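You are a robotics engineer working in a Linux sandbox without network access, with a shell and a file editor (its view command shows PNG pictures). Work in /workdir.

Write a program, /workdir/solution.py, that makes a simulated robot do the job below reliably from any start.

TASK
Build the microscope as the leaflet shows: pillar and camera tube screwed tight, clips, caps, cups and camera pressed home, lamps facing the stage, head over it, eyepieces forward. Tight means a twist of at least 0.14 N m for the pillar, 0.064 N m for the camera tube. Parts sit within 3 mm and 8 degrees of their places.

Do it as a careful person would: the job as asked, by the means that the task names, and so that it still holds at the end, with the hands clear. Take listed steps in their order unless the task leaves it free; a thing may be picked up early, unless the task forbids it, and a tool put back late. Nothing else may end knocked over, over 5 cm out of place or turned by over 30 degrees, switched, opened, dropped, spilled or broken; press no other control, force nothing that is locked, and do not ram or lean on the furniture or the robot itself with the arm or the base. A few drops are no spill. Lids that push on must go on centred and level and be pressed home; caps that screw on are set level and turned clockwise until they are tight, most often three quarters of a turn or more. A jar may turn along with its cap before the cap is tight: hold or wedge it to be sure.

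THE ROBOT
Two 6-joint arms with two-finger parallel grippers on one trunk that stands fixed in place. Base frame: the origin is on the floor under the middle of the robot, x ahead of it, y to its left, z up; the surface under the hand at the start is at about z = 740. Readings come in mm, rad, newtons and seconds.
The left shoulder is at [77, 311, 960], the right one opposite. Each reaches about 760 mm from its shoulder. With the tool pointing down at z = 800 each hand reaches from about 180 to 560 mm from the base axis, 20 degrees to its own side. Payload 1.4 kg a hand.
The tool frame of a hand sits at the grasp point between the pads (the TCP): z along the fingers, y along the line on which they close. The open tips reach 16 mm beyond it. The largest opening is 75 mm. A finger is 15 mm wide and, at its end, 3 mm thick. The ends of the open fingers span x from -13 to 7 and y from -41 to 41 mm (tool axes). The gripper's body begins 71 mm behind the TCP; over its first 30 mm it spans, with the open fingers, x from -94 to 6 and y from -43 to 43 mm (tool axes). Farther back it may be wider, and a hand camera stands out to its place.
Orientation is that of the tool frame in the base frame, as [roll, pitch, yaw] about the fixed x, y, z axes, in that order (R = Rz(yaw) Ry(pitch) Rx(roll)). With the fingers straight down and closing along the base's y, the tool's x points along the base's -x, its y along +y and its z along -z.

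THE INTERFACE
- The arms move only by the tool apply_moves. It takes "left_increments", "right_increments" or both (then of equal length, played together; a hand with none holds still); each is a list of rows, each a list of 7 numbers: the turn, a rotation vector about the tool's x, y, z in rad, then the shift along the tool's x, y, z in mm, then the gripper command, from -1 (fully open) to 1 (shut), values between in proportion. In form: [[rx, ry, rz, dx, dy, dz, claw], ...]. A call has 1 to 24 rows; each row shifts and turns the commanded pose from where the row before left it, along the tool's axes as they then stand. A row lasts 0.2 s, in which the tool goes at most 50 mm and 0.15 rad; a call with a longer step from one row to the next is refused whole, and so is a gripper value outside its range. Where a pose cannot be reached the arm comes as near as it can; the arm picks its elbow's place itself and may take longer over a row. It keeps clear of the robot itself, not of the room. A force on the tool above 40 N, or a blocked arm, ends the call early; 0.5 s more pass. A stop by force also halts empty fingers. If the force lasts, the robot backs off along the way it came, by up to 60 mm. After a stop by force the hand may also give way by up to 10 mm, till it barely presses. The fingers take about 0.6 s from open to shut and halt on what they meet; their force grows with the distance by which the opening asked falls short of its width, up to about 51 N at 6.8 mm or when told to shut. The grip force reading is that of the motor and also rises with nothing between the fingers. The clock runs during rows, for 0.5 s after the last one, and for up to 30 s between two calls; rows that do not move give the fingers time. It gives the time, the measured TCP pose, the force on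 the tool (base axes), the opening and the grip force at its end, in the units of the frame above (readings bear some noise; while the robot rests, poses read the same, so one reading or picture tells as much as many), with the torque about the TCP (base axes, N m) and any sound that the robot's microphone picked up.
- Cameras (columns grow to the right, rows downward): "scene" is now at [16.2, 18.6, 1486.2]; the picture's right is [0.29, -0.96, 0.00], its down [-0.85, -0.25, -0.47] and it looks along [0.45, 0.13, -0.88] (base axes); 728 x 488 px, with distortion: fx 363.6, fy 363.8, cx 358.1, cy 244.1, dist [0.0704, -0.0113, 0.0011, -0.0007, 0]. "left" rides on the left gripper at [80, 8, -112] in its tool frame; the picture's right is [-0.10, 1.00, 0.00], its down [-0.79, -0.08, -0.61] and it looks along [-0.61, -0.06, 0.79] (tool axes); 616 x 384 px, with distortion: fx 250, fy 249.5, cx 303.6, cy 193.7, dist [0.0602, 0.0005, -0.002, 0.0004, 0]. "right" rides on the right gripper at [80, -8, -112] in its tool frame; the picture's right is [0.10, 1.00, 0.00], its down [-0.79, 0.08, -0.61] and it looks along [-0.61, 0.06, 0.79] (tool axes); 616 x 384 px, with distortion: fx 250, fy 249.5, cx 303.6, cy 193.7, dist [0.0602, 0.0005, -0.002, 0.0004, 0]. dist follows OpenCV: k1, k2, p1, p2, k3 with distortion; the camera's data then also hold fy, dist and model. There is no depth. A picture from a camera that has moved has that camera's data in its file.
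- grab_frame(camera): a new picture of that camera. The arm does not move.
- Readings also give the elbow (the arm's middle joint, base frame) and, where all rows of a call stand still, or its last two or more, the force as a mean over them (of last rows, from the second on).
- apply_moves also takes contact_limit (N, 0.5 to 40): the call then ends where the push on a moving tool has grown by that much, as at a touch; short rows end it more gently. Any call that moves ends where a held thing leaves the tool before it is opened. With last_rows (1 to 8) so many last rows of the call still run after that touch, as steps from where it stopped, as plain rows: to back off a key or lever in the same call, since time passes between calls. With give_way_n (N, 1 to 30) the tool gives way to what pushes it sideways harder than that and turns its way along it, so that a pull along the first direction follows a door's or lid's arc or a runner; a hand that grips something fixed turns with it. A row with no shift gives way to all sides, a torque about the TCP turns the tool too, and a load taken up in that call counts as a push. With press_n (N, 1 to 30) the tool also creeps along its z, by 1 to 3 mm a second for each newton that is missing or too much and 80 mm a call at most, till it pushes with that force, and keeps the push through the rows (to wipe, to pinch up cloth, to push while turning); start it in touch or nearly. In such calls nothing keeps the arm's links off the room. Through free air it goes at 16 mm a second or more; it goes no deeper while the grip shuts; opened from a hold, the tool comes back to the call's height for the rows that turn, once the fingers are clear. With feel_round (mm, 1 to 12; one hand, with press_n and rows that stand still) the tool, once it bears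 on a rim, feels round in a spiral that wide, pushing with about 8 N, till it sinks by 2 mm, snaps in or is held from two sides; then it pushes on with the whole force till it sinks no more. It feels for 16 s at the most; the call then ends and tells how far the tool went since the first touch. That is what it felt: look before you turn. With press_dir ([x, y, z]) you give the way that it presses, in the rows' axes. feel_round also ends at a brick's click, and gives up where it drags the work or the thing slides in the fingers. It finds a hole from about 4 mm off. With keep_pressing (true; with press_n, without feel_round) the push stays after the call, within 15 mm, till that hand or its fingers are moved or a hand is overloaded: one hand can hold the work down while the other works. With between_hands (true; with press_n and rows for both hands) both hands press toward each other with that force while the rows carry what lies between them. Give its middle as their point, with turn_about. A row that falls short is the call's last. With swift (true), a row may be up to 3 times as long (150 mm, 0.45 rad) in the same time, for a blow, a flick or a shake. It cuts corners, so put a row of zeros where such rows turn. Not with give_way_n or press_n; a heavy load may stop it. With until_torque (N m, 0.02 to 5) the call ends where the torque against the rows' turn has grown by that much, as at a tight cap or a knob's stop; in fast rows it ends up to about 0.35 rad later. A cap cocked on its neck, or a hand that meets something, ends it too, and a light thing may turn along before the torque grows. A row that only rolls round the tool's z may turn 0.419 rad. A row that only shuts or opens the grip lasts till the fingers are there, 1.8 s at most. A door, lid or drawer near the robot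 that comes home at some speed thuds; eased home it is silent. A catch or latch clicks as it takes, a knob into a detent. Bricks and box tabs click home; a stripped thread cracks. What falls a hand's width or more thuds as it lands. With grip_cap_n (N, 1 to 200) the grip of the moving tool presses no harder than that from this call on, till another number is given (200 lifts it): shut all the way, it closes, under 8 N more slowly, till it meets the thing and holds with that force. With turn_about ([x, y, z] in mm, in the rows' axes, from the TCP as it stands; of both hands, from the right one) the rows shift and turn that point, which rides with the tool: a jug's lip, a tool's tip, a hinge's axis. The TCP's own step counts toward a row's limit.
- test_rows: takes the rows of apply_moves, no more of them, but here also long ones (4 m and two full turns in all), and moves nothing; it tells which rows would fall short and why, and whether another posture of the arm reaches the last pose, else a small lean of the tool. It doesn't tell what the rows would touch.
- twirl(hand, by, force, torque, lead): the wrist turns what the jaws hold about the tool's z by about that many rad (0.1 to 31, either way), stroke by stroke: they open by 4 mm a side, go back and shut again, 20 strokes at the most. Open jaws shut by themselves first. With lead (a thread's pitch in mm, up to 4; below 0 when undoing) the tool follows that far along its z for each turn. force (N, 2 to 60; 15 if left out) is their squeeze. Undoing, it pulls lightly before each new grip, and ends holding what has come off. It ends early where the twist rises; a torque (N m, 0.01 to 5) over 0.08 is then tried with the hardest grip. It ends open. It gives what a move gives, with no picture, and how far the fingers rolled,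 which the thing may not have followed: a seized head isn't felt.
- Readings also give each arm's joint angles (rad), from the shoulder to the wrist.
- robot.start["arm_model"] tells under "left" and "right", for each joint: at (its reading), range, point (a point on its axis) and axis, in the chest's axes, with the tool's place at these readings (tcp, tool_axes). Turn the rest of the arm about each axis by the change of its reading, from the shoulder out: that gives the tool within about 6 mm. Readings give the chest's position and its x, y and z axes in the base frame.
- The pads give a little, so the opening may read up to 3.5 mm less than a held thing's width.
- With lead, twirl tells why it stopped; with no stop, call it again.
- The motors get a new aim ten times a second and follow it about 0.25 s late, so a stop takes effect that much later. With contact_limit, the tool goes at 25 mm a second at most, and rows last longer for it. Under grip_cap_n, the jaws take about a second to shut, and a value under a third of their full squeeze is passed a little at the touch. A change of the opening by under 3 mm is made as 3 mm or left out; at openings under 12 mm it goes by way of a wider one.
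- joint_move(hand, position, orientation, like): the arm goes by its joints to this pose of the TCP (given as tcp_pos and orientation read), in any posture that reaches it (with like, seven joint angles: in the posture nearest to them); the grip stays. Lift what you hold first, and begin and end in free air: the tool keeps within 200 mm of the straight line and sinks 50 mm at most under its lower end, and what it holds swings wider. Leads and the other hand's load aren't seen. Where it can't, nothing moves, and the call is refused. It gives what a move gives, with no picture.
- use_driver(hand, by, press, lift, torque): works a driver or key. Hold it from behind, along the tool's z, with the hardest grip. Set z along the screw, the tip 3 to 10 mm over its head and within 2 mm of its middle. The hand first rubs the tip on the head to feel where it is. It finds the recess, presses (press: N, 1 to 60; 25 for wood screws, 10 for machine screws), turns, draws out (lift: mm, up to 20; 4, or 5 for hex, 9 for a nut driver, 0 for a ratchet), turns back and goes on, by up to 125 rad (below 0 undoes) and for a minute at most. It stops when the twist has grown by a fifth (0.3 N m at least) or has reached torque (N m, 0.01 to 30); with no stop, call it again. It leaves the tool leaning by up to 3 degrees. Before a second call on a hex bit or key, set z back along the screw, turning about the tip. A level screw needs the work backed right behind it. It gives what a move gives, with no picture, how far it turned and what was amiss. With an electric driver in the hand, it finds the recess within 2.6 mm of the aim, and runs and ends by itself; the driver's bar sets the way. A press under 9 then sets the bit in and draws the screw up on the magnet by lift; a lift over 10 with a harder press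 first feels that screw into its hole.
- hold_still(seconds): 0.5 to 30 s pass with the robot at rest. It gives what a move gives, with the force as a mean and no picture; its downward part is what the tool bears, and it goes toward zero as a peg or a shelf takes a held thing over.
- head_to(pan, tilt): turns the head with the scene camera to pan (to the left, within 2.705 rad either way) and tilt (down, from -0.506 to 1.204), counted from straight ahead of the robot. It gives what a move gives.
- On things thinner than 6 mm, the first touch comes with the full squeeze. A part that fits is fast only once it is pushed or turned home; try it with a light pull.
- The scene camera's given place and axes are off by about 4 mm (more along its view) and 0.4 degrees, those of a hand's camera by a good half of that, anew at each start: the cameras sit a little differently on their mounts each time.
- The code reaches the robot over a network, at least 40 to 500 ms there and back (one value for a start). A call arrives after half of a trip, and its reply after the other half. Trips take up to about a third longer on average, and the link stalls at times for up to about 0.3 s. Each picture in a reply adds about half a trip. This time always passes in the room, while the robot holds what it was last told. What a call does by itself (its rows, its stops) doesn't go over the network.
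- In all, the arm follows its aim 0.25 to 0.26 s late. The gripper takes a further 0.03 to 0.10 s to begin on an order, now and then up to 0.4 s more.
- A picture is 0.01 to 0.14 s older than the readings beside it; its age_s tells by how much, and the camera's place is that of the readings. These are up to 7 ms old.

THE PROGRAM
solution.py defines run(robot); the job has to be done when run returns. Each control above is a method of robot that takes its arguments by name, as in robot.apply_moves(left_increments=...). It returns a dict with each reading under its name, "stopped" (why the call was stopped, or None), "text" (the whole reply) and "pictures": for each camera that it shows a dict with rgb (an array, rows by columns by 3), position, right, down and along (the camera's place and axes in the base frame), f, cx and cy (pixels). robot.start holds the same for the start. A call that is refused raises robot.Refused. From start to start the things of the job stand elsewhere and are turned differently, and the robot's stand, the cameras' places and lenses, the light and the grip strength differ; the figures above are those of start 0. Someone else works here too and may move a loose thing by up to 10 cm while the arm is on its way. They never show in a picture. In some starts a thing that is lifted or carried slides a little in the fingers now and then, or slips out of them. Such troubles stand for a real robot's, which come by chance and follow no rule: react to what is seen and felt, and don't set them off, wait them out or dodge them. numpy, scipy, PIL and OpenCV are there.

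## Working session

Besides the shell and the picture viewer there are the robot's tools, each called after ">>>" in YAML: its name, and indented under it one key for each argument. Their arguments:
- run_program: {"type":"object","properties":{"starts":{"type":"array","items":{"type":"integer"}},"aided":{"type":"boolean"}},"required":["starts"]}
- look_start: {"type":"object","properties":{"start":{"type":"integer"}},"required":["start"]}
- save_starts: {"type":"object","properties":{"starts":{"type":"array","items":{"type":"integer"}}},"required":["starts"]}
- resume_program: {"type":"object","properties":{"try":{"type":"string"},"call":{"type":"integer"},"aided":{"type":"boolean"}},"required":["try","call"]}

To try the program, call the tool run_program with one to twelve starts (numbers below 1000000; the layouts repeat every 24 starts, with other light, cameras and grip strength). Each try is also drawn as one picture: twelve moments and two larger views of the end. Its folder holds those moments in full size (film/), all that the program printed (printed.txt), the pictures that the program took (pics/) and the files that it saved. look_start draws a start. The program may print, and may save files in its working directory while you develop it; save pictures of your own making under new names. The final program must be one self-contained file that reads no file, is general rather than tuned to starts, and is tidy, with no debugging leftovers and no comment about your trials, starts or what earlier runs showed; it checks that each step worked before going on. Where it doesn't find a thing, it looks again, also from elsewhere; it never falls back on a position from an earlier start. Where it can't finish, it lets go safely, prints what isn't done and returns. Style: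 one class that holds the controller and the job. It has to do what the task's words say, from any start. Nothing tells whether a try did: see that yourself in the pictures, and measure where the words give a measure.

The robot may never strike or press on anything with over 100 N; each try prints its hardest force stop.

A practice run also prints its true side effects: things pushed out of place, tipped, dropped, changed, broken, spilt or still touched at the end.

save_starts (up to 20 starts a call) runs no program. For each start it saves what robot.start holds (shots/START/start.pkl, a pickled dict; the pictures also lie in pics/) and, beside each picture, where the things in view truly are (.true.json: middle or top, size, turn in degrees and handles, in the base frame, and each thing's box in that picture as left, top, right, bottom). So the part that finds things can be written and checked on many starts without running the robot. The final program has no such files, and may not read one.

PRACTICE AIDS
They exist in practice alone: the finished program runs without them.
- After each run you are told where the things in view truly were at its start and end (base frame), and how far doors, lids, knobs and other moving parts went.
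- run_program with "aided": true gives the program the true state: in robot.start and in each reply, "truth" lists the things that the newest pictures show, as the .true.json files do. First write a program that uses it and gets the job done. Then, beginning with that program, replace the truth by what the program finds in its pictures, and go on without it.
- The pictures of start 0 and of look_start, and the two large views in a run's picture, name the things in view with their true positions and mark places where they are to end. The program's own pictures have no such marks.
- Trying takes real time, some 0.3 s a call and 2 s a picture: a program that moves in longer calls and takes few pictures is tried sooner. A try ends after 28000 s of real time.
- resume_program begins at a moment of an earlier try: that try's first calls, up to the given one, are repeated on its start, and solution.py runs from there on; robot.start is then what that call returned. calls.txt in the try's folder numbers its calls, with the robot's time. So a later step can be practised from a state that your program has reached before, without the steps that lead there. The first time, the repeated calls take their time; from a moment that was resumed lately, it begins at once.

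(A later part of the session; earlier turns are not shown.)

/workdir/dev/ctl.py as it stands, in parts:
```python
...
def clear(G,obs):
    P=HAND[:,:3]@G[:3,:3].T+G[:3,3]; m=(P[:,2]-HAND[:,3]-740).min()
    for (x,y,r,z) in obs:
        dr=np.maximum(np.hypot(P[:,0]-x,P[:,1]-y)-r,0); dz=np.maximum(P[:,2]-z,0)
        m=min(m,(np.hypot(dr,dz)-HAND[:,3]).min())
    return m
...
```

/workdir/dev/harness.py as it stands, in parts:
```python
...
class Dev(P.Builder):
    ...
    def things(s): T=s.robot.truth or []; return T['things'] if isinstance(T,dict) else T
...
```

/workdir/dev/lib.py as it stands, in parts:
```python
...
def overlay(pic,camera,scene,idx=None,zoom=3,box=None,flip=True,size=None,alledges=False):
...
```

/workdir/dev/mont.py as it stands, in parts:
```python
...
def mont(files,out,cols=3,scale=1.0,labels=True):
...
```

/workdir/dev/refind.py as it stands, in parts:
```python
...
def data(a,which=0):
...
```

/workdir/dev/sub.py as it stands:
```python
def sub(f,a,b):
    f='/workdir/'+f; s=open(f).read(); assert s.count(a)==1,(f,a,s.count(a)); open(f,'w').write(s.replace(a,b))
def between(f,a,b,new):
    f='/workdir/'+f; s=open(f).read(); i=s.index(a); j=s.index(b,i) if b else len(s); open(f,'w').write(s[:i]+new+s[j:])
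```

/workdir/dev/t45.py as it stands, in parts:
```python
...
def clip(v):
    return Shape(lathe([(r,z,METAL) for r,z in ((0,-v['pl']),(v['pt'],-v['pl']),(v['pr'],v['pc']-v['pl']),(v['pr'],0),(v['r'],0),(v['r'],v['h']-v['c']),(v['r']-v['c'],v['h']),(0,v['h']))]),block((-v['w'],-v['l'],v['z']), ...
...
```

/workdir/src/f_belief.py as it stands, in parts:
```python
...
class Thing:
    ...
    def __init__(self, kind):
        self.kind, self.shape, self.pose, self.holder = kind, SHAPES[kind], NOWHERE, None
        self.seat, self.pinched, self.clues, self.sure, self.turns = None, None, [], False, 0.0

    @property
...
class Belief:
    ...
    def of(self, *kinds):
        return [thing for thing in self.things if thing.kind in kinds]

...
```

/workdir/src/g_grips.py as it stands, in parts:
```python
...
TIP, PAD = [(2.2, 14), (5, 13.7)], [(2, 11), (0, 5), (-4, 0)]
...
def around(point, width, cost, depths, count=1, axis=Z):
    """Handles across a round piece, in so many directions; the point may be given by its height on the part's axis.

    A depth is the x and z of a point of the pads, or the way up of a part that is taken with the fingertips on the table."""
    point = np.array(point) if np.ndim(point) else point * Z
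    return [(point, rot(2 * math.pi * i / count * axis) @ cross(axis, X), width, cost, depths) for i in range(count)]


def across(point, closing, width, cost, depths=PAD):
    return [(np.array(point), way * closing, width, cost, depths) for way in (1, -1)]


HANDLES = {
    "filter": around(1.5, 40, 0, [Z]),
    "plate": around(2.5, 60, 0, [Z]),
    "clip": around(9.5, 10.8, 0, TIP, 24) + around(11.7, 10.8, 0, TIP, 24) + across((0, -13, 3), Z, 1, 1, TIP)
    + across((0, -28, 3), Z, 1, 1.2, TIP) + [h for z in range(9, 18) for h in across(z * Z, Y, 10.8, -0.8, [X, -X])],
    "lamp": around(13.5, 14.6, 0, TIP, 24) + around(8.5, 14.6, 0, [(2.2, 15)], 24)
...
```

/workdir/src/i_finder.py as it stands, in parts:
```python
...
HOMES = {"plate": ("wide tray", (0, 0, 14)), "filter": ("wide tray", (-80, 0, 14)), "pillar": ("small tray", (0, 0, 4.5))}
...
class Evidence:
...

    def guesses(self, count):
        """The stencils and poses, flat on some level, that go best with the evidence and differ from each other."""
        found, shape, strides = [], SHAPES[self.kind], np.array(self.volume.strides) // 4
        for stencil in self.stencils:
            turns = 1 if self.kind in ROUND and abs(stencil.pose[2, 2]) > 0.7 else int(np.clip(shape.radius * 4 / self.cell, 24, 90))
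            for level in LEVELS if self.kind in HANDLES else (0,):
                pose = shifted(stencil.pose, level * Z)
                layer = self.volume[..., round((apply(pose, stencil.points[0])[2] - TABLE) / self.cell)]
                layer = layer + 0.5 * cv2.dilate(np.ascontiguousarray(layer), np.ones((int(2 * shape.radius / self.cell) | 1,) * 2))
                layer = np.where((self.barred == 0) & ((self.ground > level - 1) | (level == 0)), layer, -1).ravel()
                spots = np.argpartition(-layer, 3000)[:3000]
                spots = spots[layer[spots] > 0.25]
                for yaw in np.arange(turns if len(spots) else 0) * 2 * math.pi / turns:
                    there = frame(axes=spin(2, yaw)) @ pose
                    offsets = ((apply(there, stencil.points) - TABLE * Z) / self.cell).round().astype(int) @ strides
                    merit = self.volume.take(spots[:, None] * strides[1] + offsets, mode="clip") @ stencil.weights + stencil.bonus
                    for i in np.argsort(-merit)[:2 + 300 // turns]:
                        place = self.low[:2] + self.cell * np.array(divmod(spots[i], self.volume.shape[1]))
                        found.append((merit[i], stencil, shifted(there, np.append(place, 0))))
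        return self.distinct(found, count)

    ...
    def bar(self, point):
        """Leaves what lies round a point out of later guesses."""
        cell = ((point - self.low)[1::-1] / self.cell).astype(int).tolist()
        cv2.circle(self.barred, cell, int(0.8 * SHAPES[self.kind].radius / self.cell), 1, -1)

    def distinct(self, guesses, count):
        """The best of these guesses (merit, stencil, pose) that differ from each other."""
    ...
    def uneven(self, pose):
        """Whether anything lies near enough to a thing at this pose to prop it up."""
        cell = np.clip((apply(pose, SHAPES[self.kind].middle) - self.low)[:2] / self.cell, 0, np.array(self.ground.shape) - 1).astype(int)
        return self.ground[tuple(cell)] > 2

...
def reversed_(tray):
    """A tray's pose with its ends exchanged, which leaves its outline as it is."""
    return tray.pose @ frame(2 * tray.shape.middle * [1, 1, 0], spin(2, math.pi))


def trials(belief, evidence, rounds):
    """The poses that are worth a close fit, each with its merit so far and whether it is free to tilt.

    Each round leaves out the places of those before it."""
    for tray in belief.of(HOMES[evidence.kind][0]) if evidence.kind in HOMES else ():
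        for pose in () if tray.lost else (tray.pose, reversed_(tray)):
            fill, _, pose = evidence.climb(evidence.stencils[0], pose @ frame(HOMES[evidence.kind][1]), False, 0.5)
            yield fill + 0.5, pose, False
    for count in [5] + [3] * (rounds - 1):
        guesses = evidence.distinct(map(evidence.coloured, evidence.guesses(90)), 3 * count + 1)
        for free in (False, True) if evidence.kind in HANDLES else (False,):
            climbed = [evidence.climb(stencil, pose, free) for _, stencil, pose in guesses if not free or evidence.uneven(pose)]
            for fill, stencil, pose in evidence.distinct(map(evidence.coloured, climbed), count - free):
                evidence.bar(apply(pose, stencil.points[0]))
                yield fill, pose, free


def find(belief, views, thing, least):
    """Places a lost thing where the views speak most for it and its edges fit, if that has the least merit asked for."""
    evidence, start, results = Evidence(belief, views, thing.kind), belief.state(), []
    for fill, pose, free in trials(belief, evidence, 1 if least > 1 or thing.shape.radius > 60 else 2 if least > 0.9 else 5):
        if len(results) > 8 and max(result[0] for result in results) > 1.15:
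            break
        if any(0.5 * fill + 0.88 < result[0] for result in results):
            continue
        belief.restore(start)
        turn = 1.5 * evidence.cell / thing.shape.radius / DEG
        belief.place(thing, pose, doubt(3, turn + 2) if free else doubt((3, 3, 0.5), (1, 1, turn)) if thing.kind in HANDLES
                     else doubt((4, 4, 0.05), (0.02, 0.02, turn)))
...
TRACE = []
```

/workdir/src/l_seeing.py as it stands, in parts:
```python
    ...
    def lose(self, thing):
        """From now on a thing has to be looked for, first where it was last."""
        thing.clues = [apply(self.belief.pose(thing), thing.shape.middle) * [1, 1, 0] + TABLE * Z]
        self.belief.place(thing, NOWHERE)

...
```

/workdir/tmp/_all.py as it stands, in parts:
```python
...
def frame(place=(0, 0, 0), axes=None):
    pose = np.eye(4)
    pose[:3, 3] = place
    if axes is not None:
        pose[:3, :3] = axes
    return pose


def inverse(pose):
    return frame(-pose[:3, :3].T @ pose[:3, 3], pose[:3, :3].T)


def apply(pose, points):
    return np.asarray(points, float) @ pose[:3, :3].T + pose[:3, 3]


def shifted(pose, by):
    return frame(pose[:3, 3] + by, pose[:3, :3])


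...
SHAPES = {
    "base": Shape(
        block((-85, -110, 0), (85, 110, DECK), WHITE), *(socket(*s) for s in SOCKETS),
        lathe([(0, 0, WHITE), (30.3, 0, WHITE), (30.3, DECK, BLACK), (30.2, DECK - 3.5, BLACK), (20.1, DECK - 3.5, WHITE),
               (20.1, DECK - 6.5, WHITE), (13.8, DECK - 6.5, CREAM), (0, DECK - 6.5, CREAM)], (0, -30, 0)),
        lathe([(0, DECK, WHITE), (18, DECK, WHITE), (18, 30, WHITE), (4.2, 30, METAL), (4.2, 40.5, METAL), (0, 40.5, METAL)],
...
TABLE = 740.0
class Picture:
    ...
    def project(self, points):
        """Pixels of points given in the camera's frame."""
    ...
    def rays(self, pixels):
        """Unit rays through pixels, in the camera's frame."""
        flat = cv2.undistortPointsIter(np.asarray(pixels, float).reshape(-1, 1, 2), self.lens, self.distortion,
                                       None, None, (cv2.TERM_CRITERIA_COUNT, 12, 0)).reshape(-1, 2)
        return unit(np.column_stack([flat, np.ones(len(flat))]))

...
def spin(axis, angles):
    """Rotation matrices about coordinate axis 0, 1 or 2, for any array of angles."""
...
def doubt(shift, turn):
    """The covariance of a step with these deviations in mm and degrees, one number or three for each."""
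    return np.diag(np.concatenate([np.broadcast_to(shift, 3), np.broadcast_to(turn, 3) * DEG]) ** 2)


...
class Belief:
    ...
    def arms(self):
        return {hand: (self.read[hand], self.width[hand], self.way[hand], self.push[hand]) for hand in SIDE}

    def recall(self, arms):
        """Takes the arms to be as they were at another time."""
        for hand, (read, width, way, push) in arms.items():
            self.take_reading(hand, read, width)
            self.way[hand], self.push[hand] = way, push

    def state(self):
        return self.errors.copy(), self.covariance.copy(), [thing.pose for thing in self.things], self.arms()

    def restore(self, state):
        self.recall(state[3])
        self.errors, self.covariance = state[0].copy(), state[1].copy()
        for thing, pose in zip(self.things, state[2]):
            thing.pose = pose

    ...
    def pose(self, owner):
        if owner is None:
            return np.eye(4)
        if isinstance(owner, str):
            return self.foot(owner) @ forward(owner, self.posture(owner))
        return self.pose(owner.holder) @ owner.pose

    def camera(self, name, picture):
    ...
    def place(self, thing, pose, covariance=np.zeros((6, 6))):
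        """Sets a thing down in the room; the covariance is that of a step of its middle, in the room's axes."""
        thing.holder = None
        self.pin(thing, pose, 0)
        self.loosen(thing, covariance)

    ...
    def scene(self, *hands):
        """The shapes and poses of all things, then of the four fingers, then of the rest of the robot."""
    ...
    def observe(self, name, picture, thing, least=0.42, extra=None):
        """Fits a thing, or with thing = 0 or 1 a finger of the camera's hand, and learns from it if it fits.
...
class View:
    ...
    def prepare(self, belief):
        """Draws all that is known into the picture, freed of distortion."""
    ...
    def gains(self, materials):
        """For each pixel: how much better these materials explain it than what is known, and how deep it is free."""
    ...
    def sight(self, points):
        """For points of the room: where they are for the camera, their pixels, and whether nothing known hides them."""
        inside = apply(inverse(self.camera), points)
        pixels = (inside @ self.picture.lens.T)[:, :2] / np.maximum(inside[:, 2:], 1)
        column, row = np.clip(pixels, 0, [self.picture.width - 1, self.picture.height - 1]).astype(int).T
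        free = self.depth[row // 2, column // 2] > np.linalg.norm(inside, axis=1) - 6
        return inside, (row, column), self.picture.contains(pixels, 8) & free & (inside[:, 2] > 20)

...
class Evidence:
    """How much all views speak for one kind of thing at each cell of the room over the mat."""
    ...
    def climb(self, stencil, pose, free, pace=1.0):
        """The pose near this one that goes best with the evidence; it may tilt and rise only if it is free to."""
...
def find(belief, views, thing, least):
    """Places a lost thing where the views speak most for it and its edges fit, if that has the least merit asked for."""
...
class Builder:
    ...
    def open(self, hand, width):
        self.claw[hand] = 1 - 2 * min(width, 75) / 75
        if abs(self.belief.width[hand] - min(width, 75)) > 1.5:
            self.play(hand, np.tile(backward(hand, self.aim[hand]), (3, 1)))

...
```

```bash
cd /workdir/dev; cat refind.py t50.py; S=300 C=4 python show.py 035_start15 '366:base*.45!' '368:base*.45!' '372:base*.45!' '376:base*.45!' '379:base*.45!' '381:base*.45!' '383:base*.45!' 2>&1 | tail -1; ls ../runs/035_start15/seen | sort -n | awk '$1+0>=358 && $1+0<=445' | tr '\n' ' '
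```

```text
"refind.py kinds RUN_start... : runs the finder again on the first search's pictures for these kinds"
from show import *
def data(a,which=0):
    run=rundir(a); L=[l.split() for l in open(run+'/log.txt')]; lo=[int(w[0]) for w in L if w[1:2]==['SEARCH']][which]; hi=[int(w[0]) for w in L if w[1:2]==['SEARCHED']][which]
    B=undump(f'{run}/state_{hi}.pkl')[1]['belief']; views=[]
    for n in sorted(int(f[:-4]) for f in os.listdir(run+'/seen')):
        if lo<n<=hi: name,p,b=seen(run,n); views.append(View(b,name,p))
    T={}
    for n,v in pickle.load(open(run+'/truth.pkl','rb')).items():
        if lo<n<=hi:
            for x in v:
                if x['name'] in NAMES: T[(NAMES[x['name']],*np.round(np.array(x['centre'])/8))]=x
    return B,views,[(k[0],np.array(x['centre'],float),x) for k,x in T.items()]
if __name__=='__main__':
  kinds=sys.argv[1].split(','); V=int(os.environ.get('V',1))
  for a in sys.argv[2:]:
    t0=time.time(); B,views,T=data(a.split(':')[0],int((a+':0').split(':')[1])); b=B.things[1]; off=apply(B.pose(b),b.shape.middle)-[c for k,c,x in T if k=='base'][-1]; off[2]=0
    def err(k,p): return min([np.linalg.norm(apply(p,SHAPES[k].middle)-off-c) for kk,c,x in T if kk==k]+[999])
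    ts=B.of(*kinds); arms=B.arms()
    for t in ts: B.place(t,NOWHERE)
    for v in views: v.prepare(B)
    B.recall(arms); out=[]
    for t in ts:
        TRACE.clear(); m=find(B,views,t,0.6); out.append(str(t.pose[2,:3].round(2))+'%s %.2f e%.0f%s'%(t.kind,m,err(t.kind,t.pose) if not t.lost else -1,'!'*int(t.sure)))
        if V>1 or (V and (t.lost or err(t.kind,t.pose)>8 or m<1.05)): out[-1]+=' {'+'; '.join('f%.2f s%.2f c%.1f%s e%.0f'%(f,s,c,'F'*int(fr),err(k,p)) for k,f,s,c,fr,_,p in sorted(TRACE,key=lambda x:-x[5])[:5])+'} n%d'%len(TRACE)
    print(a,len(views),' | '.join(out),'%.0fs'%(time.time()-t0),flush=True)
from show import *
for run,f in (('035_start21',1279),('035_start20',None),('035_start5',1405)):
    run=rundir(run); fs=sorted(int(x[6:-4]) for x in os.listdir(run) if x.startswith('state_')); f=f or fs[-1]
    n,d=undump(f'{run}/state_{f}.pkl'); B=d['belief']; B.failed.clear(); arm=B.of('arm')[0]; head=B.of('head')[0]
    G=Grips.of('arm'); pose=B.pose(arm); print(run[-10:],B.pose(B.of('base')[0])[:3,:].round(1).tolist())
    for h in SIDE:
        riders=[t for t in B.things if t.seat and t.kind not in('plate','filter')]
        c0=Space(B,h,riders,True).access(G,(pose@G.tools)[None],np.zeros(3),10)[0]
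        out={}
        for k in riders:
            if k is arm: continue
            c=Space(B,h,[t for t in riders if t is not k],True).access(G,(pose@G.tools)[None],np.zeros(3),10)[0]; out[k.kind+str(len(out))]=int(np.isfinite(c).sum())
        print('   ',h,np.isfinite(c0).sum(),out)
        ok=np.isfinite(c0); print('   ',sorted({(tuple(G.points[i].round().astype(int).tolist()),tuple((G.tools[i][:3,2]*10).round().astype(int).tolist())) for i in np.flatnonzero(ok)})[::6])
FileNotFoundError: [Errno 2] No such file or directory: '/workdir/runs/035_start15/seen/368.pkl'
366.pkl 369.pkl 372.pkl 374.pkl 377.pkl 380.pkl 382.pkl 385.pkl 388.pkl 390.pkl 393.pkl 395.pkl 397.pkl 399.pkl 401.pkl 404.pkl 409.pkl 411.pkl 413.pkl 415.pkl 418.pkl 420.pkl 422.pkl 425.pkl 428.pkl 431.pkl 434.pkl 437.pkl 440.pkl 443.pkl 
```

```bash
cd /workdir/dev; S=300 C=4 python show.py 035_start15 '366:plate*1.3!' '369:plate*1.3!' '372:plate*1.3!' '374:plate*1.3!' '377:plate*1.3!' '380:plate*1.3!' '382:plate*1.3!' '382:plate*1.3' 2>&1 | tail -1
```

```text
(no output)
```

View /workdir/tmp/m.png

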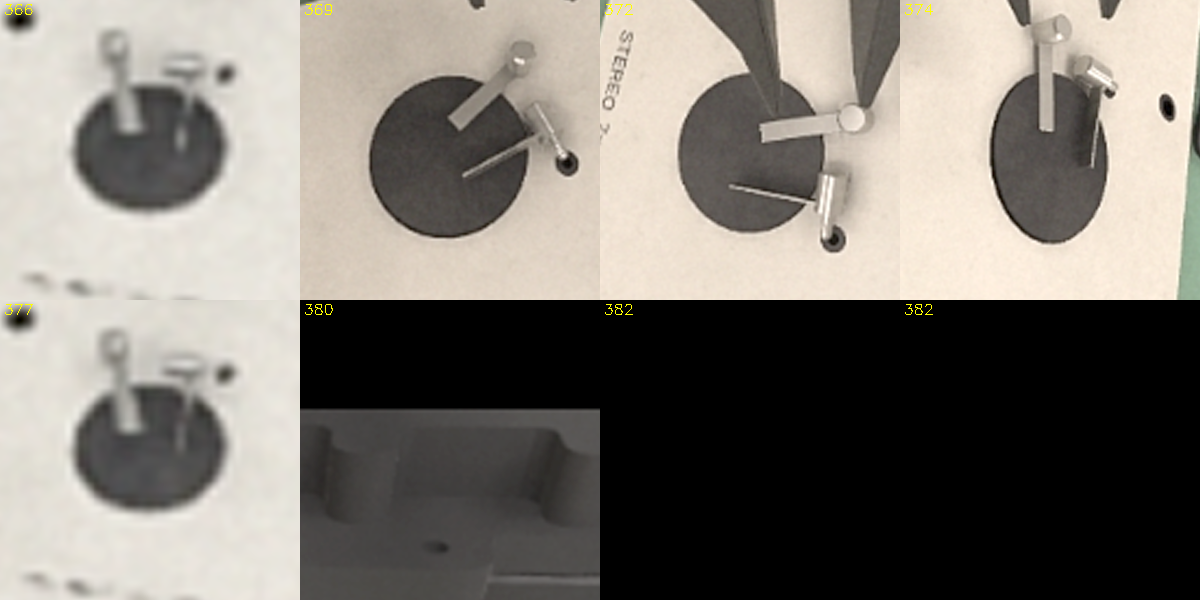

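```bash
cd /workdir/dev; cat > t56.py <<'EOF'
from refind import *
np.set_printoptions(precision=1,suppress=True)
B,views,T=data('035_start15',int(sys.argv[1])); views=views[:int(sys.argv[2])]
b=B.things[1]; off=apply(B.pose(b),b.shape.middle)-[c for k,c,x in T if k=='base'][-1]; off[2]=0
t=[t for t in B.of('clip') if t.seat is None][0]; arms=B.arms(); B.place(t,NOWHERE)
for v in views: v.prepare(B)
B.recall(arms); true=np.array([511,122,768.])+off
E=Evidence(B,views,'clip'); res=[]
for st in E.stencils[:2]:
    for yaw in np.arange(24)*15*DEG:
        p=frame(axes=spin(2,yaw))@st.pose; p=shifted(p,true-apply(p,t.shape.middle))
        res.append(E.climb(st,p,True))
res.sort(key=lambda r:-r[0])
for f,st,p in res[:3]: print('%.2f'%f,apply(p,t.shape.middle)-true,p[:3,2],-p[:3,1])
f,st,p=res[0]; start=B.state(); B.place(t,p,doubt(3,10))
for v in views:
    B.recall(v.arms); print(v.name,B.observe(v.name,v.picture,t,least=0.3),end=' ')
print(apply(t.pose,t.shape.middle)-true); B.restore(start)
TRACE.clear(); m=find(B,views,t,0.6)
for k,f,s,c,fr,_,p in sorted(TRACE,key=lambda x:-x[5])[:8]: print('f%.2f s%.2f c%.1f%s'%(f,s,c,'F'*int(fr)),apply(p,t.shape.middle))
ims=[]
for v in views[1:4]:
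    g=v.gains([METAL])[...,0]; u=v.sight(true[None])[1]; r,c=u[0][0],u[1][0]; im=cv2.copyMakeBorder(((g+1)*127).astype(np.uint8),60,60,60,60,0)[r:r+120,c:c+120]; ims.append(cv2.cvtColor(cv2.resize(im,(300,300)),cv2.COLOR_GRAY2RGB))
    im=cv2.copyMakeBorder(cv2.undistort(v.picture.rgb,v.picture.lens,v.picture.distortion),60,60,60,60,0)[r:r+120,c:c+120]; ims.append(cv2.resize(im,(300,300)))
mont(ims,'/workdir/tmp/m.png',4)
EOF
python t56.py 1 5
```

```text
0.22 [-9.3  3.9 -0.7] [ 0.9  0.3 -0. ] [ 0.3 -0.9  0. ]
0.21 [-9.9  3.7  1. ] [ 1.   0.3 -0.1] [ 0.3 -1.   0.1]
0.20 [-9.7  4.1  1.4] [ 1.   0.3 -0. ] [ 0.3 -1.   0.1]
scene 0.5769209431743685 left 0.23599531877092972 left 0.24238477412972242 left 0.19165787071056226 scene 0.5790172061487087 [-9.2  6.5  0.9]
f0.63 s0.63 c0.4F [ 600.8 -169.7  751.7]
f0.73 s0.50 c0.4 [ 599.9 -169.6  749.1]
f0.57 s0.56 c0.4F [ 629.9 -161.5  751. ]
f0.69 s0.24 c0.4 [935.8 465.8 744.5]
f0.64 s0.24 c0.5 [453.8 637.5 749. ]
f0.66 s0.23 c0.4 [937.2 465.6 744.5]
f0.67 s0.22 c0.4 [931.7 572.4 744.5]
f0.65 s0.23 c0.4 [913.7 642.2 744.5]
```

View /workdir/tmp/m.png

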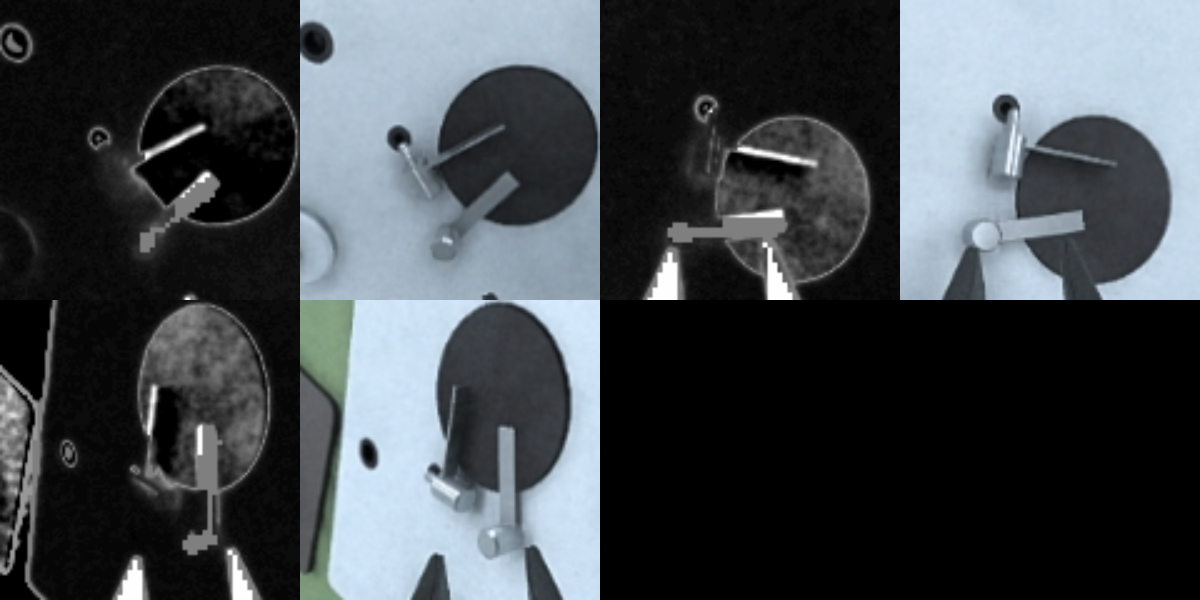

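```bash
cd /workdir/dev; python - <<'EOF'
from sub import *
between('src/i_finder.py','''        tray = cv2.resize((self.material == TRAY)''','''        for beyond in''','''        deck = np.abs(self.camera[2, 3] + rays[..., 2] * self.depth - TABLE - DECK) < 1
        for material, way, plain in ((TRAY, 1, self.material == TRAY), (WHITE, -1, (self.material == WHITE) & deck)):
            plain = cv2.resize(plain.astype(np.float32), tint.shape[1::-1], interpolation=cv2.INTER_NEAREST)
            if plain.sum() > 400:
                odd = way * (tint[..., 0] - np.median(tint[..., 0][plain > 0]))
                odd -= cv2.blur(plain * np.clip(odd, -0.25, 0.25), (61, 61)) / (cv2.blur(plain, (61, 61)) + 0.02)
                odd *= cv2.dilate(plain, np.ones((5, 5))) if material == WHITE else 1
                self.likes[material] = np.maximum(self.likes[material] - 4 * np.clip(odd / 0.08, 0, 4) ** 2, 12)
''')
EOF
sed -i 's/views\[1:4\]/views[0:4]/' t56.py; python t56.py 0 5
```

```text
0.19 [14.7 -6.6 -1.5] [ 0.4  0.9 -0.2] [ 0.9 -0.4  0. ]
0.18 [ 2.8 -3.6 -8.4] [-0.5  0.2 -0.8] [-0.8 -0.6  0.3]
0.18 [-1.9 -4.3 -7.1] [ 0.6 -0.7 -0.4] [-0.4 -0.7  0.6]
scene 0.5613365922975204 left 0.35238503289982775 left 0.27750284522657387 left 0.39261255218940433 left None [13.3 -8.1 -2.2]
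f1.09 s0.60 c1.0 [338.7 156.9 744.8]
f0.98 s0.54 c1.0 [339.8 156.2 744.6]
f0.89 s0.51 c0.9 [340.2 159.9 746.8]
f0.84 s0.38 c0.8 [318.5 132.9 744.3]
f0.86 s0.35 c0.8 [313.4 135.  744.7]
f0.55 s0.25 c0.3 [372.9 639.9 744.5]
f0.56 s0.24 c0.4 [928.5 407.9 758.5]
f0.54 s0.24 c0.4 [917.  408.9 766.5]
```

View /workdir/tmp/m.png

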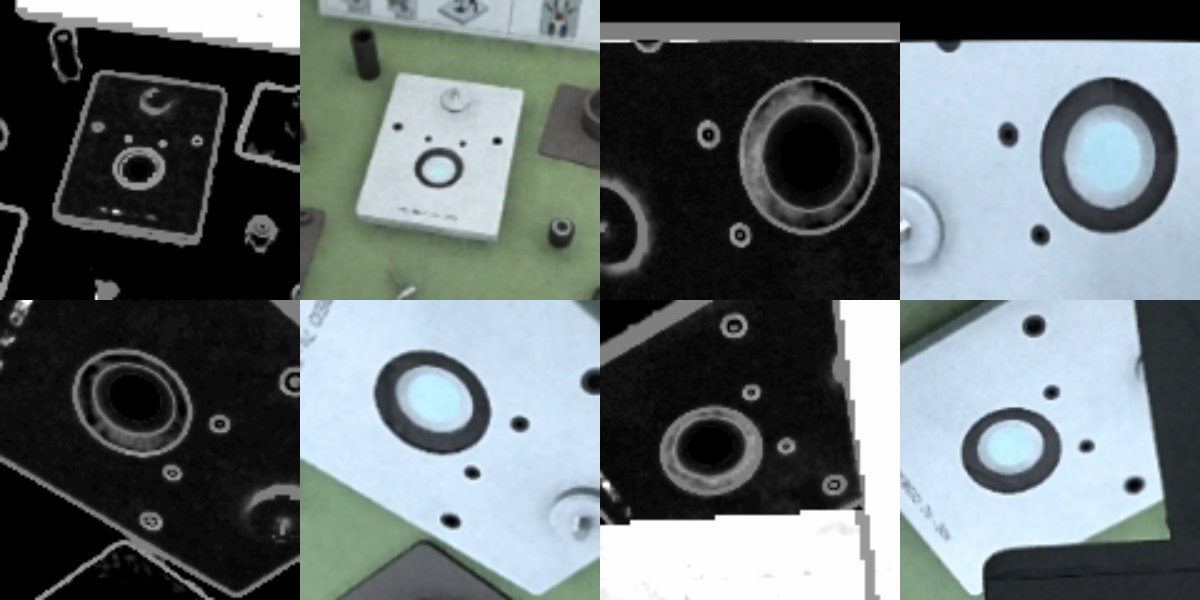

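```bash
cd /workdir/dev; python t56.py 1 5
```

```text
0.63 [ 3.3 19.  -2.3] [-0.4 -0.9  0.1] [-0.9  0.4 -0. ]
0.59 [  3.4   3.6 -10.8] [-0.1  1.   0. ] [-0.9 -0.1 -0.4]
0.59 [2.4 0.9 0.3] [-0.2  1.  -0.1] [-1.  -0.2  0.1]
scene 0.6496770252174523 left 0.23176203834535705 left 0.21788703343591304 left 0.2506420050206266 scene 0.602093949461949 [ 4.1 15.3 -3.7]
f0.63 s0.63 c0.4F [ 600.8 -169.7  751.7]
f0.73 s0.50 c0.4 [ 599.9 -169.6  749.1]
f0.62 s0.48 c3.8F [520.9 145.7 759.6]
f0.72 s0.40 c3.8 [518.7 144.4 765.4]
f0.69 s0.29 c3.1 [532.9 122.2 766.5]
f0.60 s0.29 c2.2F [528.4 121.  768.7]
f0.69 s0.24 c0.4 [935.8 465.8 744.5]
f0.64 s0.24 c0.5 [453.8 637.5 749. ]
```

View /workdir/tmp/m.png

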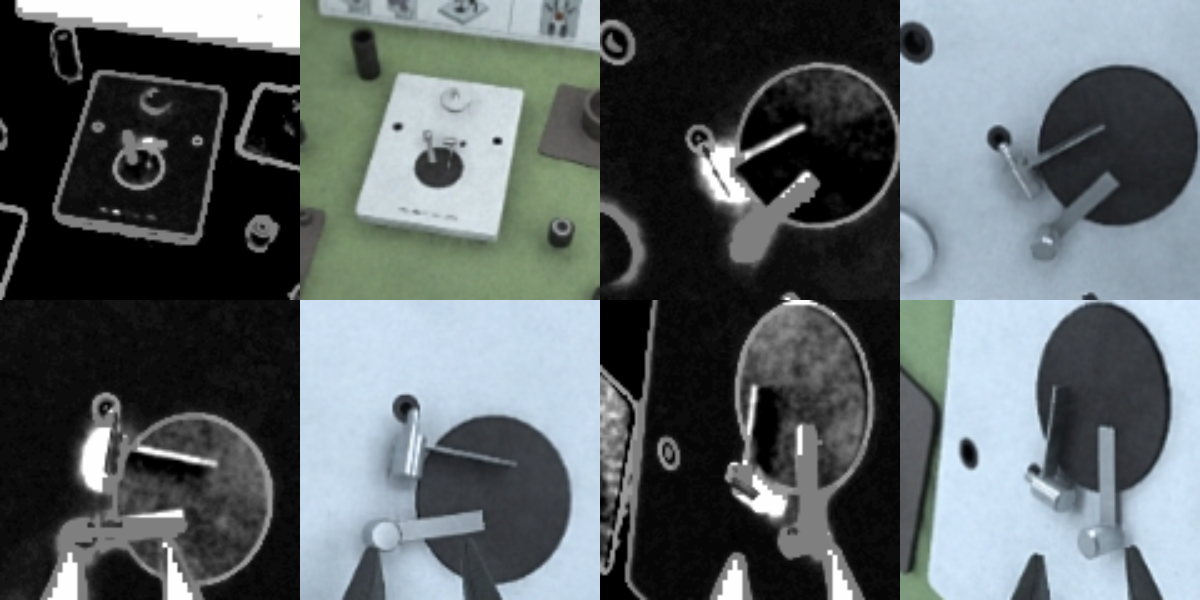

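```bash
cd /workdir/dev; sed -i 's/^f,st,p=res\[0\]/f,st,p=min(res[:8],key=lambda r:np.linalg.norm(apply(r[2],t.shape.middle)-true))/' t56.py; python - <<'EOF'
s=open('t56.py').read()
s=s.replace("print(apply(t.pose,t.shape.middle)-true); B.restore(start)","""print(apply(t.pose,t.shape.middle)-true,t.pose[:3,2]); oo=[]
for v in views[1:5]:
    B.recall(v.arms); C=B.camera(v.name,v.picture)[0]; m=apply(inverse(C)@t.pose,t.shape.middle); u=v.picture.project(m); r=40*v.picture.lens[0,0]/m[2]
    oo.append(overlay(v.picture,C,B.scene(),[B.things.index(t)],zoom=150/r,box=(u[0]-r,u[1]-r,u[0]+r,u[1]+r),flip=False))
mont(oo,'/workdir/tmp/m.png',4); B.restore(start)""").split("ims=[]")[0]
open('t56.py','w').write(s)
EOF
python t56.py 1 5 | sed -n 4p
```

```text
scene 0.6181589013496466 left 0.6671399685897433 left 0.7185000836904619 left 0.5564401111378094 scene 0.6314755155494939 [-0.5 -0.1  0.1] [-0.1  1.  -0.1]
```

View /workdir/tmp/m.png

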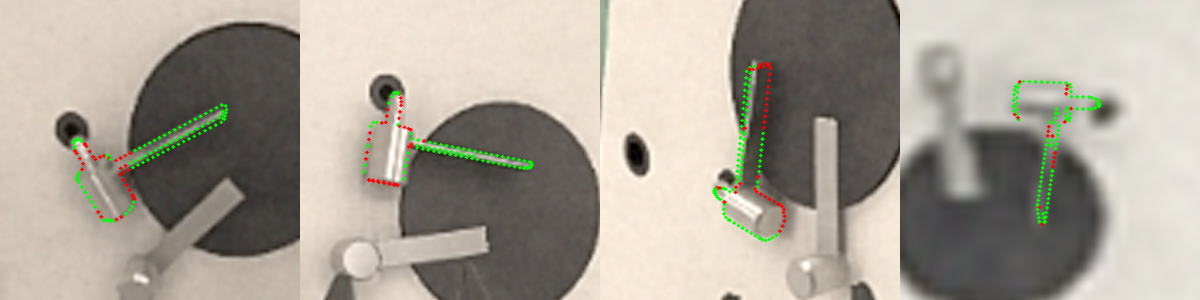

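```bash
cd /workdir/dev; python - <<'EOF'
from sub import *
between('src/i_finder.py','''def trials(''','''def find(''','''def trials(belief, evidence, rounds, last):
    """The poses that are worth a close fit, each with its merit so far and whether it is free to tilt.

    A first round keeps near the thing's last place, if it has one. Each round leaves out the places of those before it."""
    for tray in belief.of(HOMES[evidence.kind][0]) if evidence.kind in HOMES else ():
        for pose in () if tray.lost else (tray.pose, reversed_(tray)):
            fill, _, pose = evidence.climb(evidence.stencils[0], pose @ frame(HOMES[evidence.kind][1]), False, 0.5)
            yield fill + 0.5, pose, False
    for count, near in [(12, last)] * (last is not None and rounds > 1) + [(5, None)] + [(3, None)] * (rounds - 1):
        guesses = evidence.distinct(map(evidence.coloured, evidence.guesses(90, near)), 3 * count + 1)
        for free in (False, True) if evidence.kind in HANDLES else (False,):
            climbed = [evidence.climb(stencil, pose, free) for _, stencil, pose in guesses if not free or evidence.uneven(pose)]
            for fill, stencil, pose in evidence.distinct(map(evidence.coloured, climbed), count - free):
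                evidence.bar(apply(pose, stencil.points[0]))
                yield fill, pose, free


''')
sub('src/i_finder.py','''2 if least > 0.9 else 5):''','''2 if least > 0.9 else 5, thing.last):''')
sub('src/i_finder.py','''    def guesses(self, count):
        """The stencils and poses, flat on some level, that go best with the evidence and differ from each other."""
        found, shape, strides = [], SHAPES[self.kind], np.array(self.volume.strides) // 4
''','''    def guesses(self, count, near):
        """The stencils and poses, flat on some level and near a place if one is given, that go best with the evidence."""
        found, shape, strides, allowed = [], SHAPES[self.kind], np.array(self.volume.strides) // 4, self.barred == 0
        if near is not None:
            allowed &= np.linalg.norm(np.indices(allowed.shape).T * self.cell + (self.low - near)[:2], axis=2).T < 70
''')
sub('src/i_finder.py','''np.where((self.barred == 0) & (''','''np.where(allowed & (''')
sub('src/f_belief.py','''        self.seat, self.pinched, self.clues, self.sure, self.turns = None, None, [], False, 0.0
''','''        self.seat, self.pinched, self.last, self.clues, self.sure, self.turns = None, None, None, [], False, 0.0
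''')
sub('src/l_seeing.py','''        thing.clues = [apply(self.belief.pose(thing), thing.shape.middle) * [1, 1, 0] + TABLE * Z]
''','''        thing.last = apply(self.belief.pose(thing), thing.shape.middle) * [1, 1, 0] + TABLE * Z
        thing.clues = [thing.last]
''')
sub('src/g_grips.py','''around(11.7, 10.8, 0, TIP, 24) + across((0, -13, 3)''','''around(11.7, 10.8, 0, TIP, 24) + around(5, 10.8, 0.5, TIP, 12)
    + across((0, -13, 3)''')
sub('src/g_grips.py''','''Z, 1, 1, TIP)
    + across((0, -28, 3), Z, 1, 1.2, TIP) + [h''','''Z, 1, 1, TIP) + across((0, -28, 3), Z, 1, 1.2, TIP)
    + [h''')
s=open('t56.py').read().replace("TRACE.clear(); m=find","t.last=np.array([515,111,740.]); t0=time.time(); TRACE.clear(); m=find")+"print(time.time()-t0,len(TRACE))"
open('t56.py','w').write(s)
EOF
grep -n "Thing.last" lib.py || echo "Thing.last=None" >> lib.py; python t56.py 1 5 | tail -9; python t56.py 2 30 | tail -9
```

```text
f0.63 s0.63 c0.4F [ 600.8 -169.7  751.7]
f0.65 s0.62 c3.8 [510.  126.7 766.8]
f0.58 s0.60 c3.8F [516.6 142.8 760.9]
f0.73 s0.50 c0.4 [ 599.9 -169.6  749.1]
f0.53 s0.60 c3.8F [514.  126.9 764.8]
f0.57 s0.56 c0.4F [ 629.9 -161.5  751. ]
f0.72 s0.40 c3.8 [518.7 144.4 765.4]
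f0.61 s0.45 c3.1F [514.9 127.  755.9]
3.5376336574554443 43
f0.71 s0.70 c5.7 [510.3 126.7 766.8]
f0.66 s0.66 c5.7F [510.5 126.7 768.4]
f0.64 s0.66 c5.7F [510.  126.9 767.3]
f0.68 s0.62 c5.8 [510.2 127.1 766.7]
f0.66 s0.45 c5.7 [519.4 144.4 766.4]
f0.58 s0.46 c5.7F [518.7 142.8 763. ]
f0.59 s0.41 c5.4F [528.6 146.9 764.9]
f0.64 s0.35 c5.3 [531.7 143.6 766.3]
4.212417840957642 40
```

```bash
cd /workdir; wc -l src/*.py; cat dev/cfg.py; cat tmp/crashes; ls
```

```text
   105 src/a_geometry.py
   185 src/b_shapes.py
    95 src/c_parts.py
   190 src/d_picture.py
   131 src/e_kinematics.py
   247 src/f_belief.py
   154 src/g_grips.py
   341 src/h_space.py
   336 src/i_finder.py
   269 src/k_control.py
   225 src/l_seeing.py
   601 src/m_job.py
  2879 total
LIMIT=80
bak
dev
pics
runs
shots
solution.py
src
start0
tmp
```

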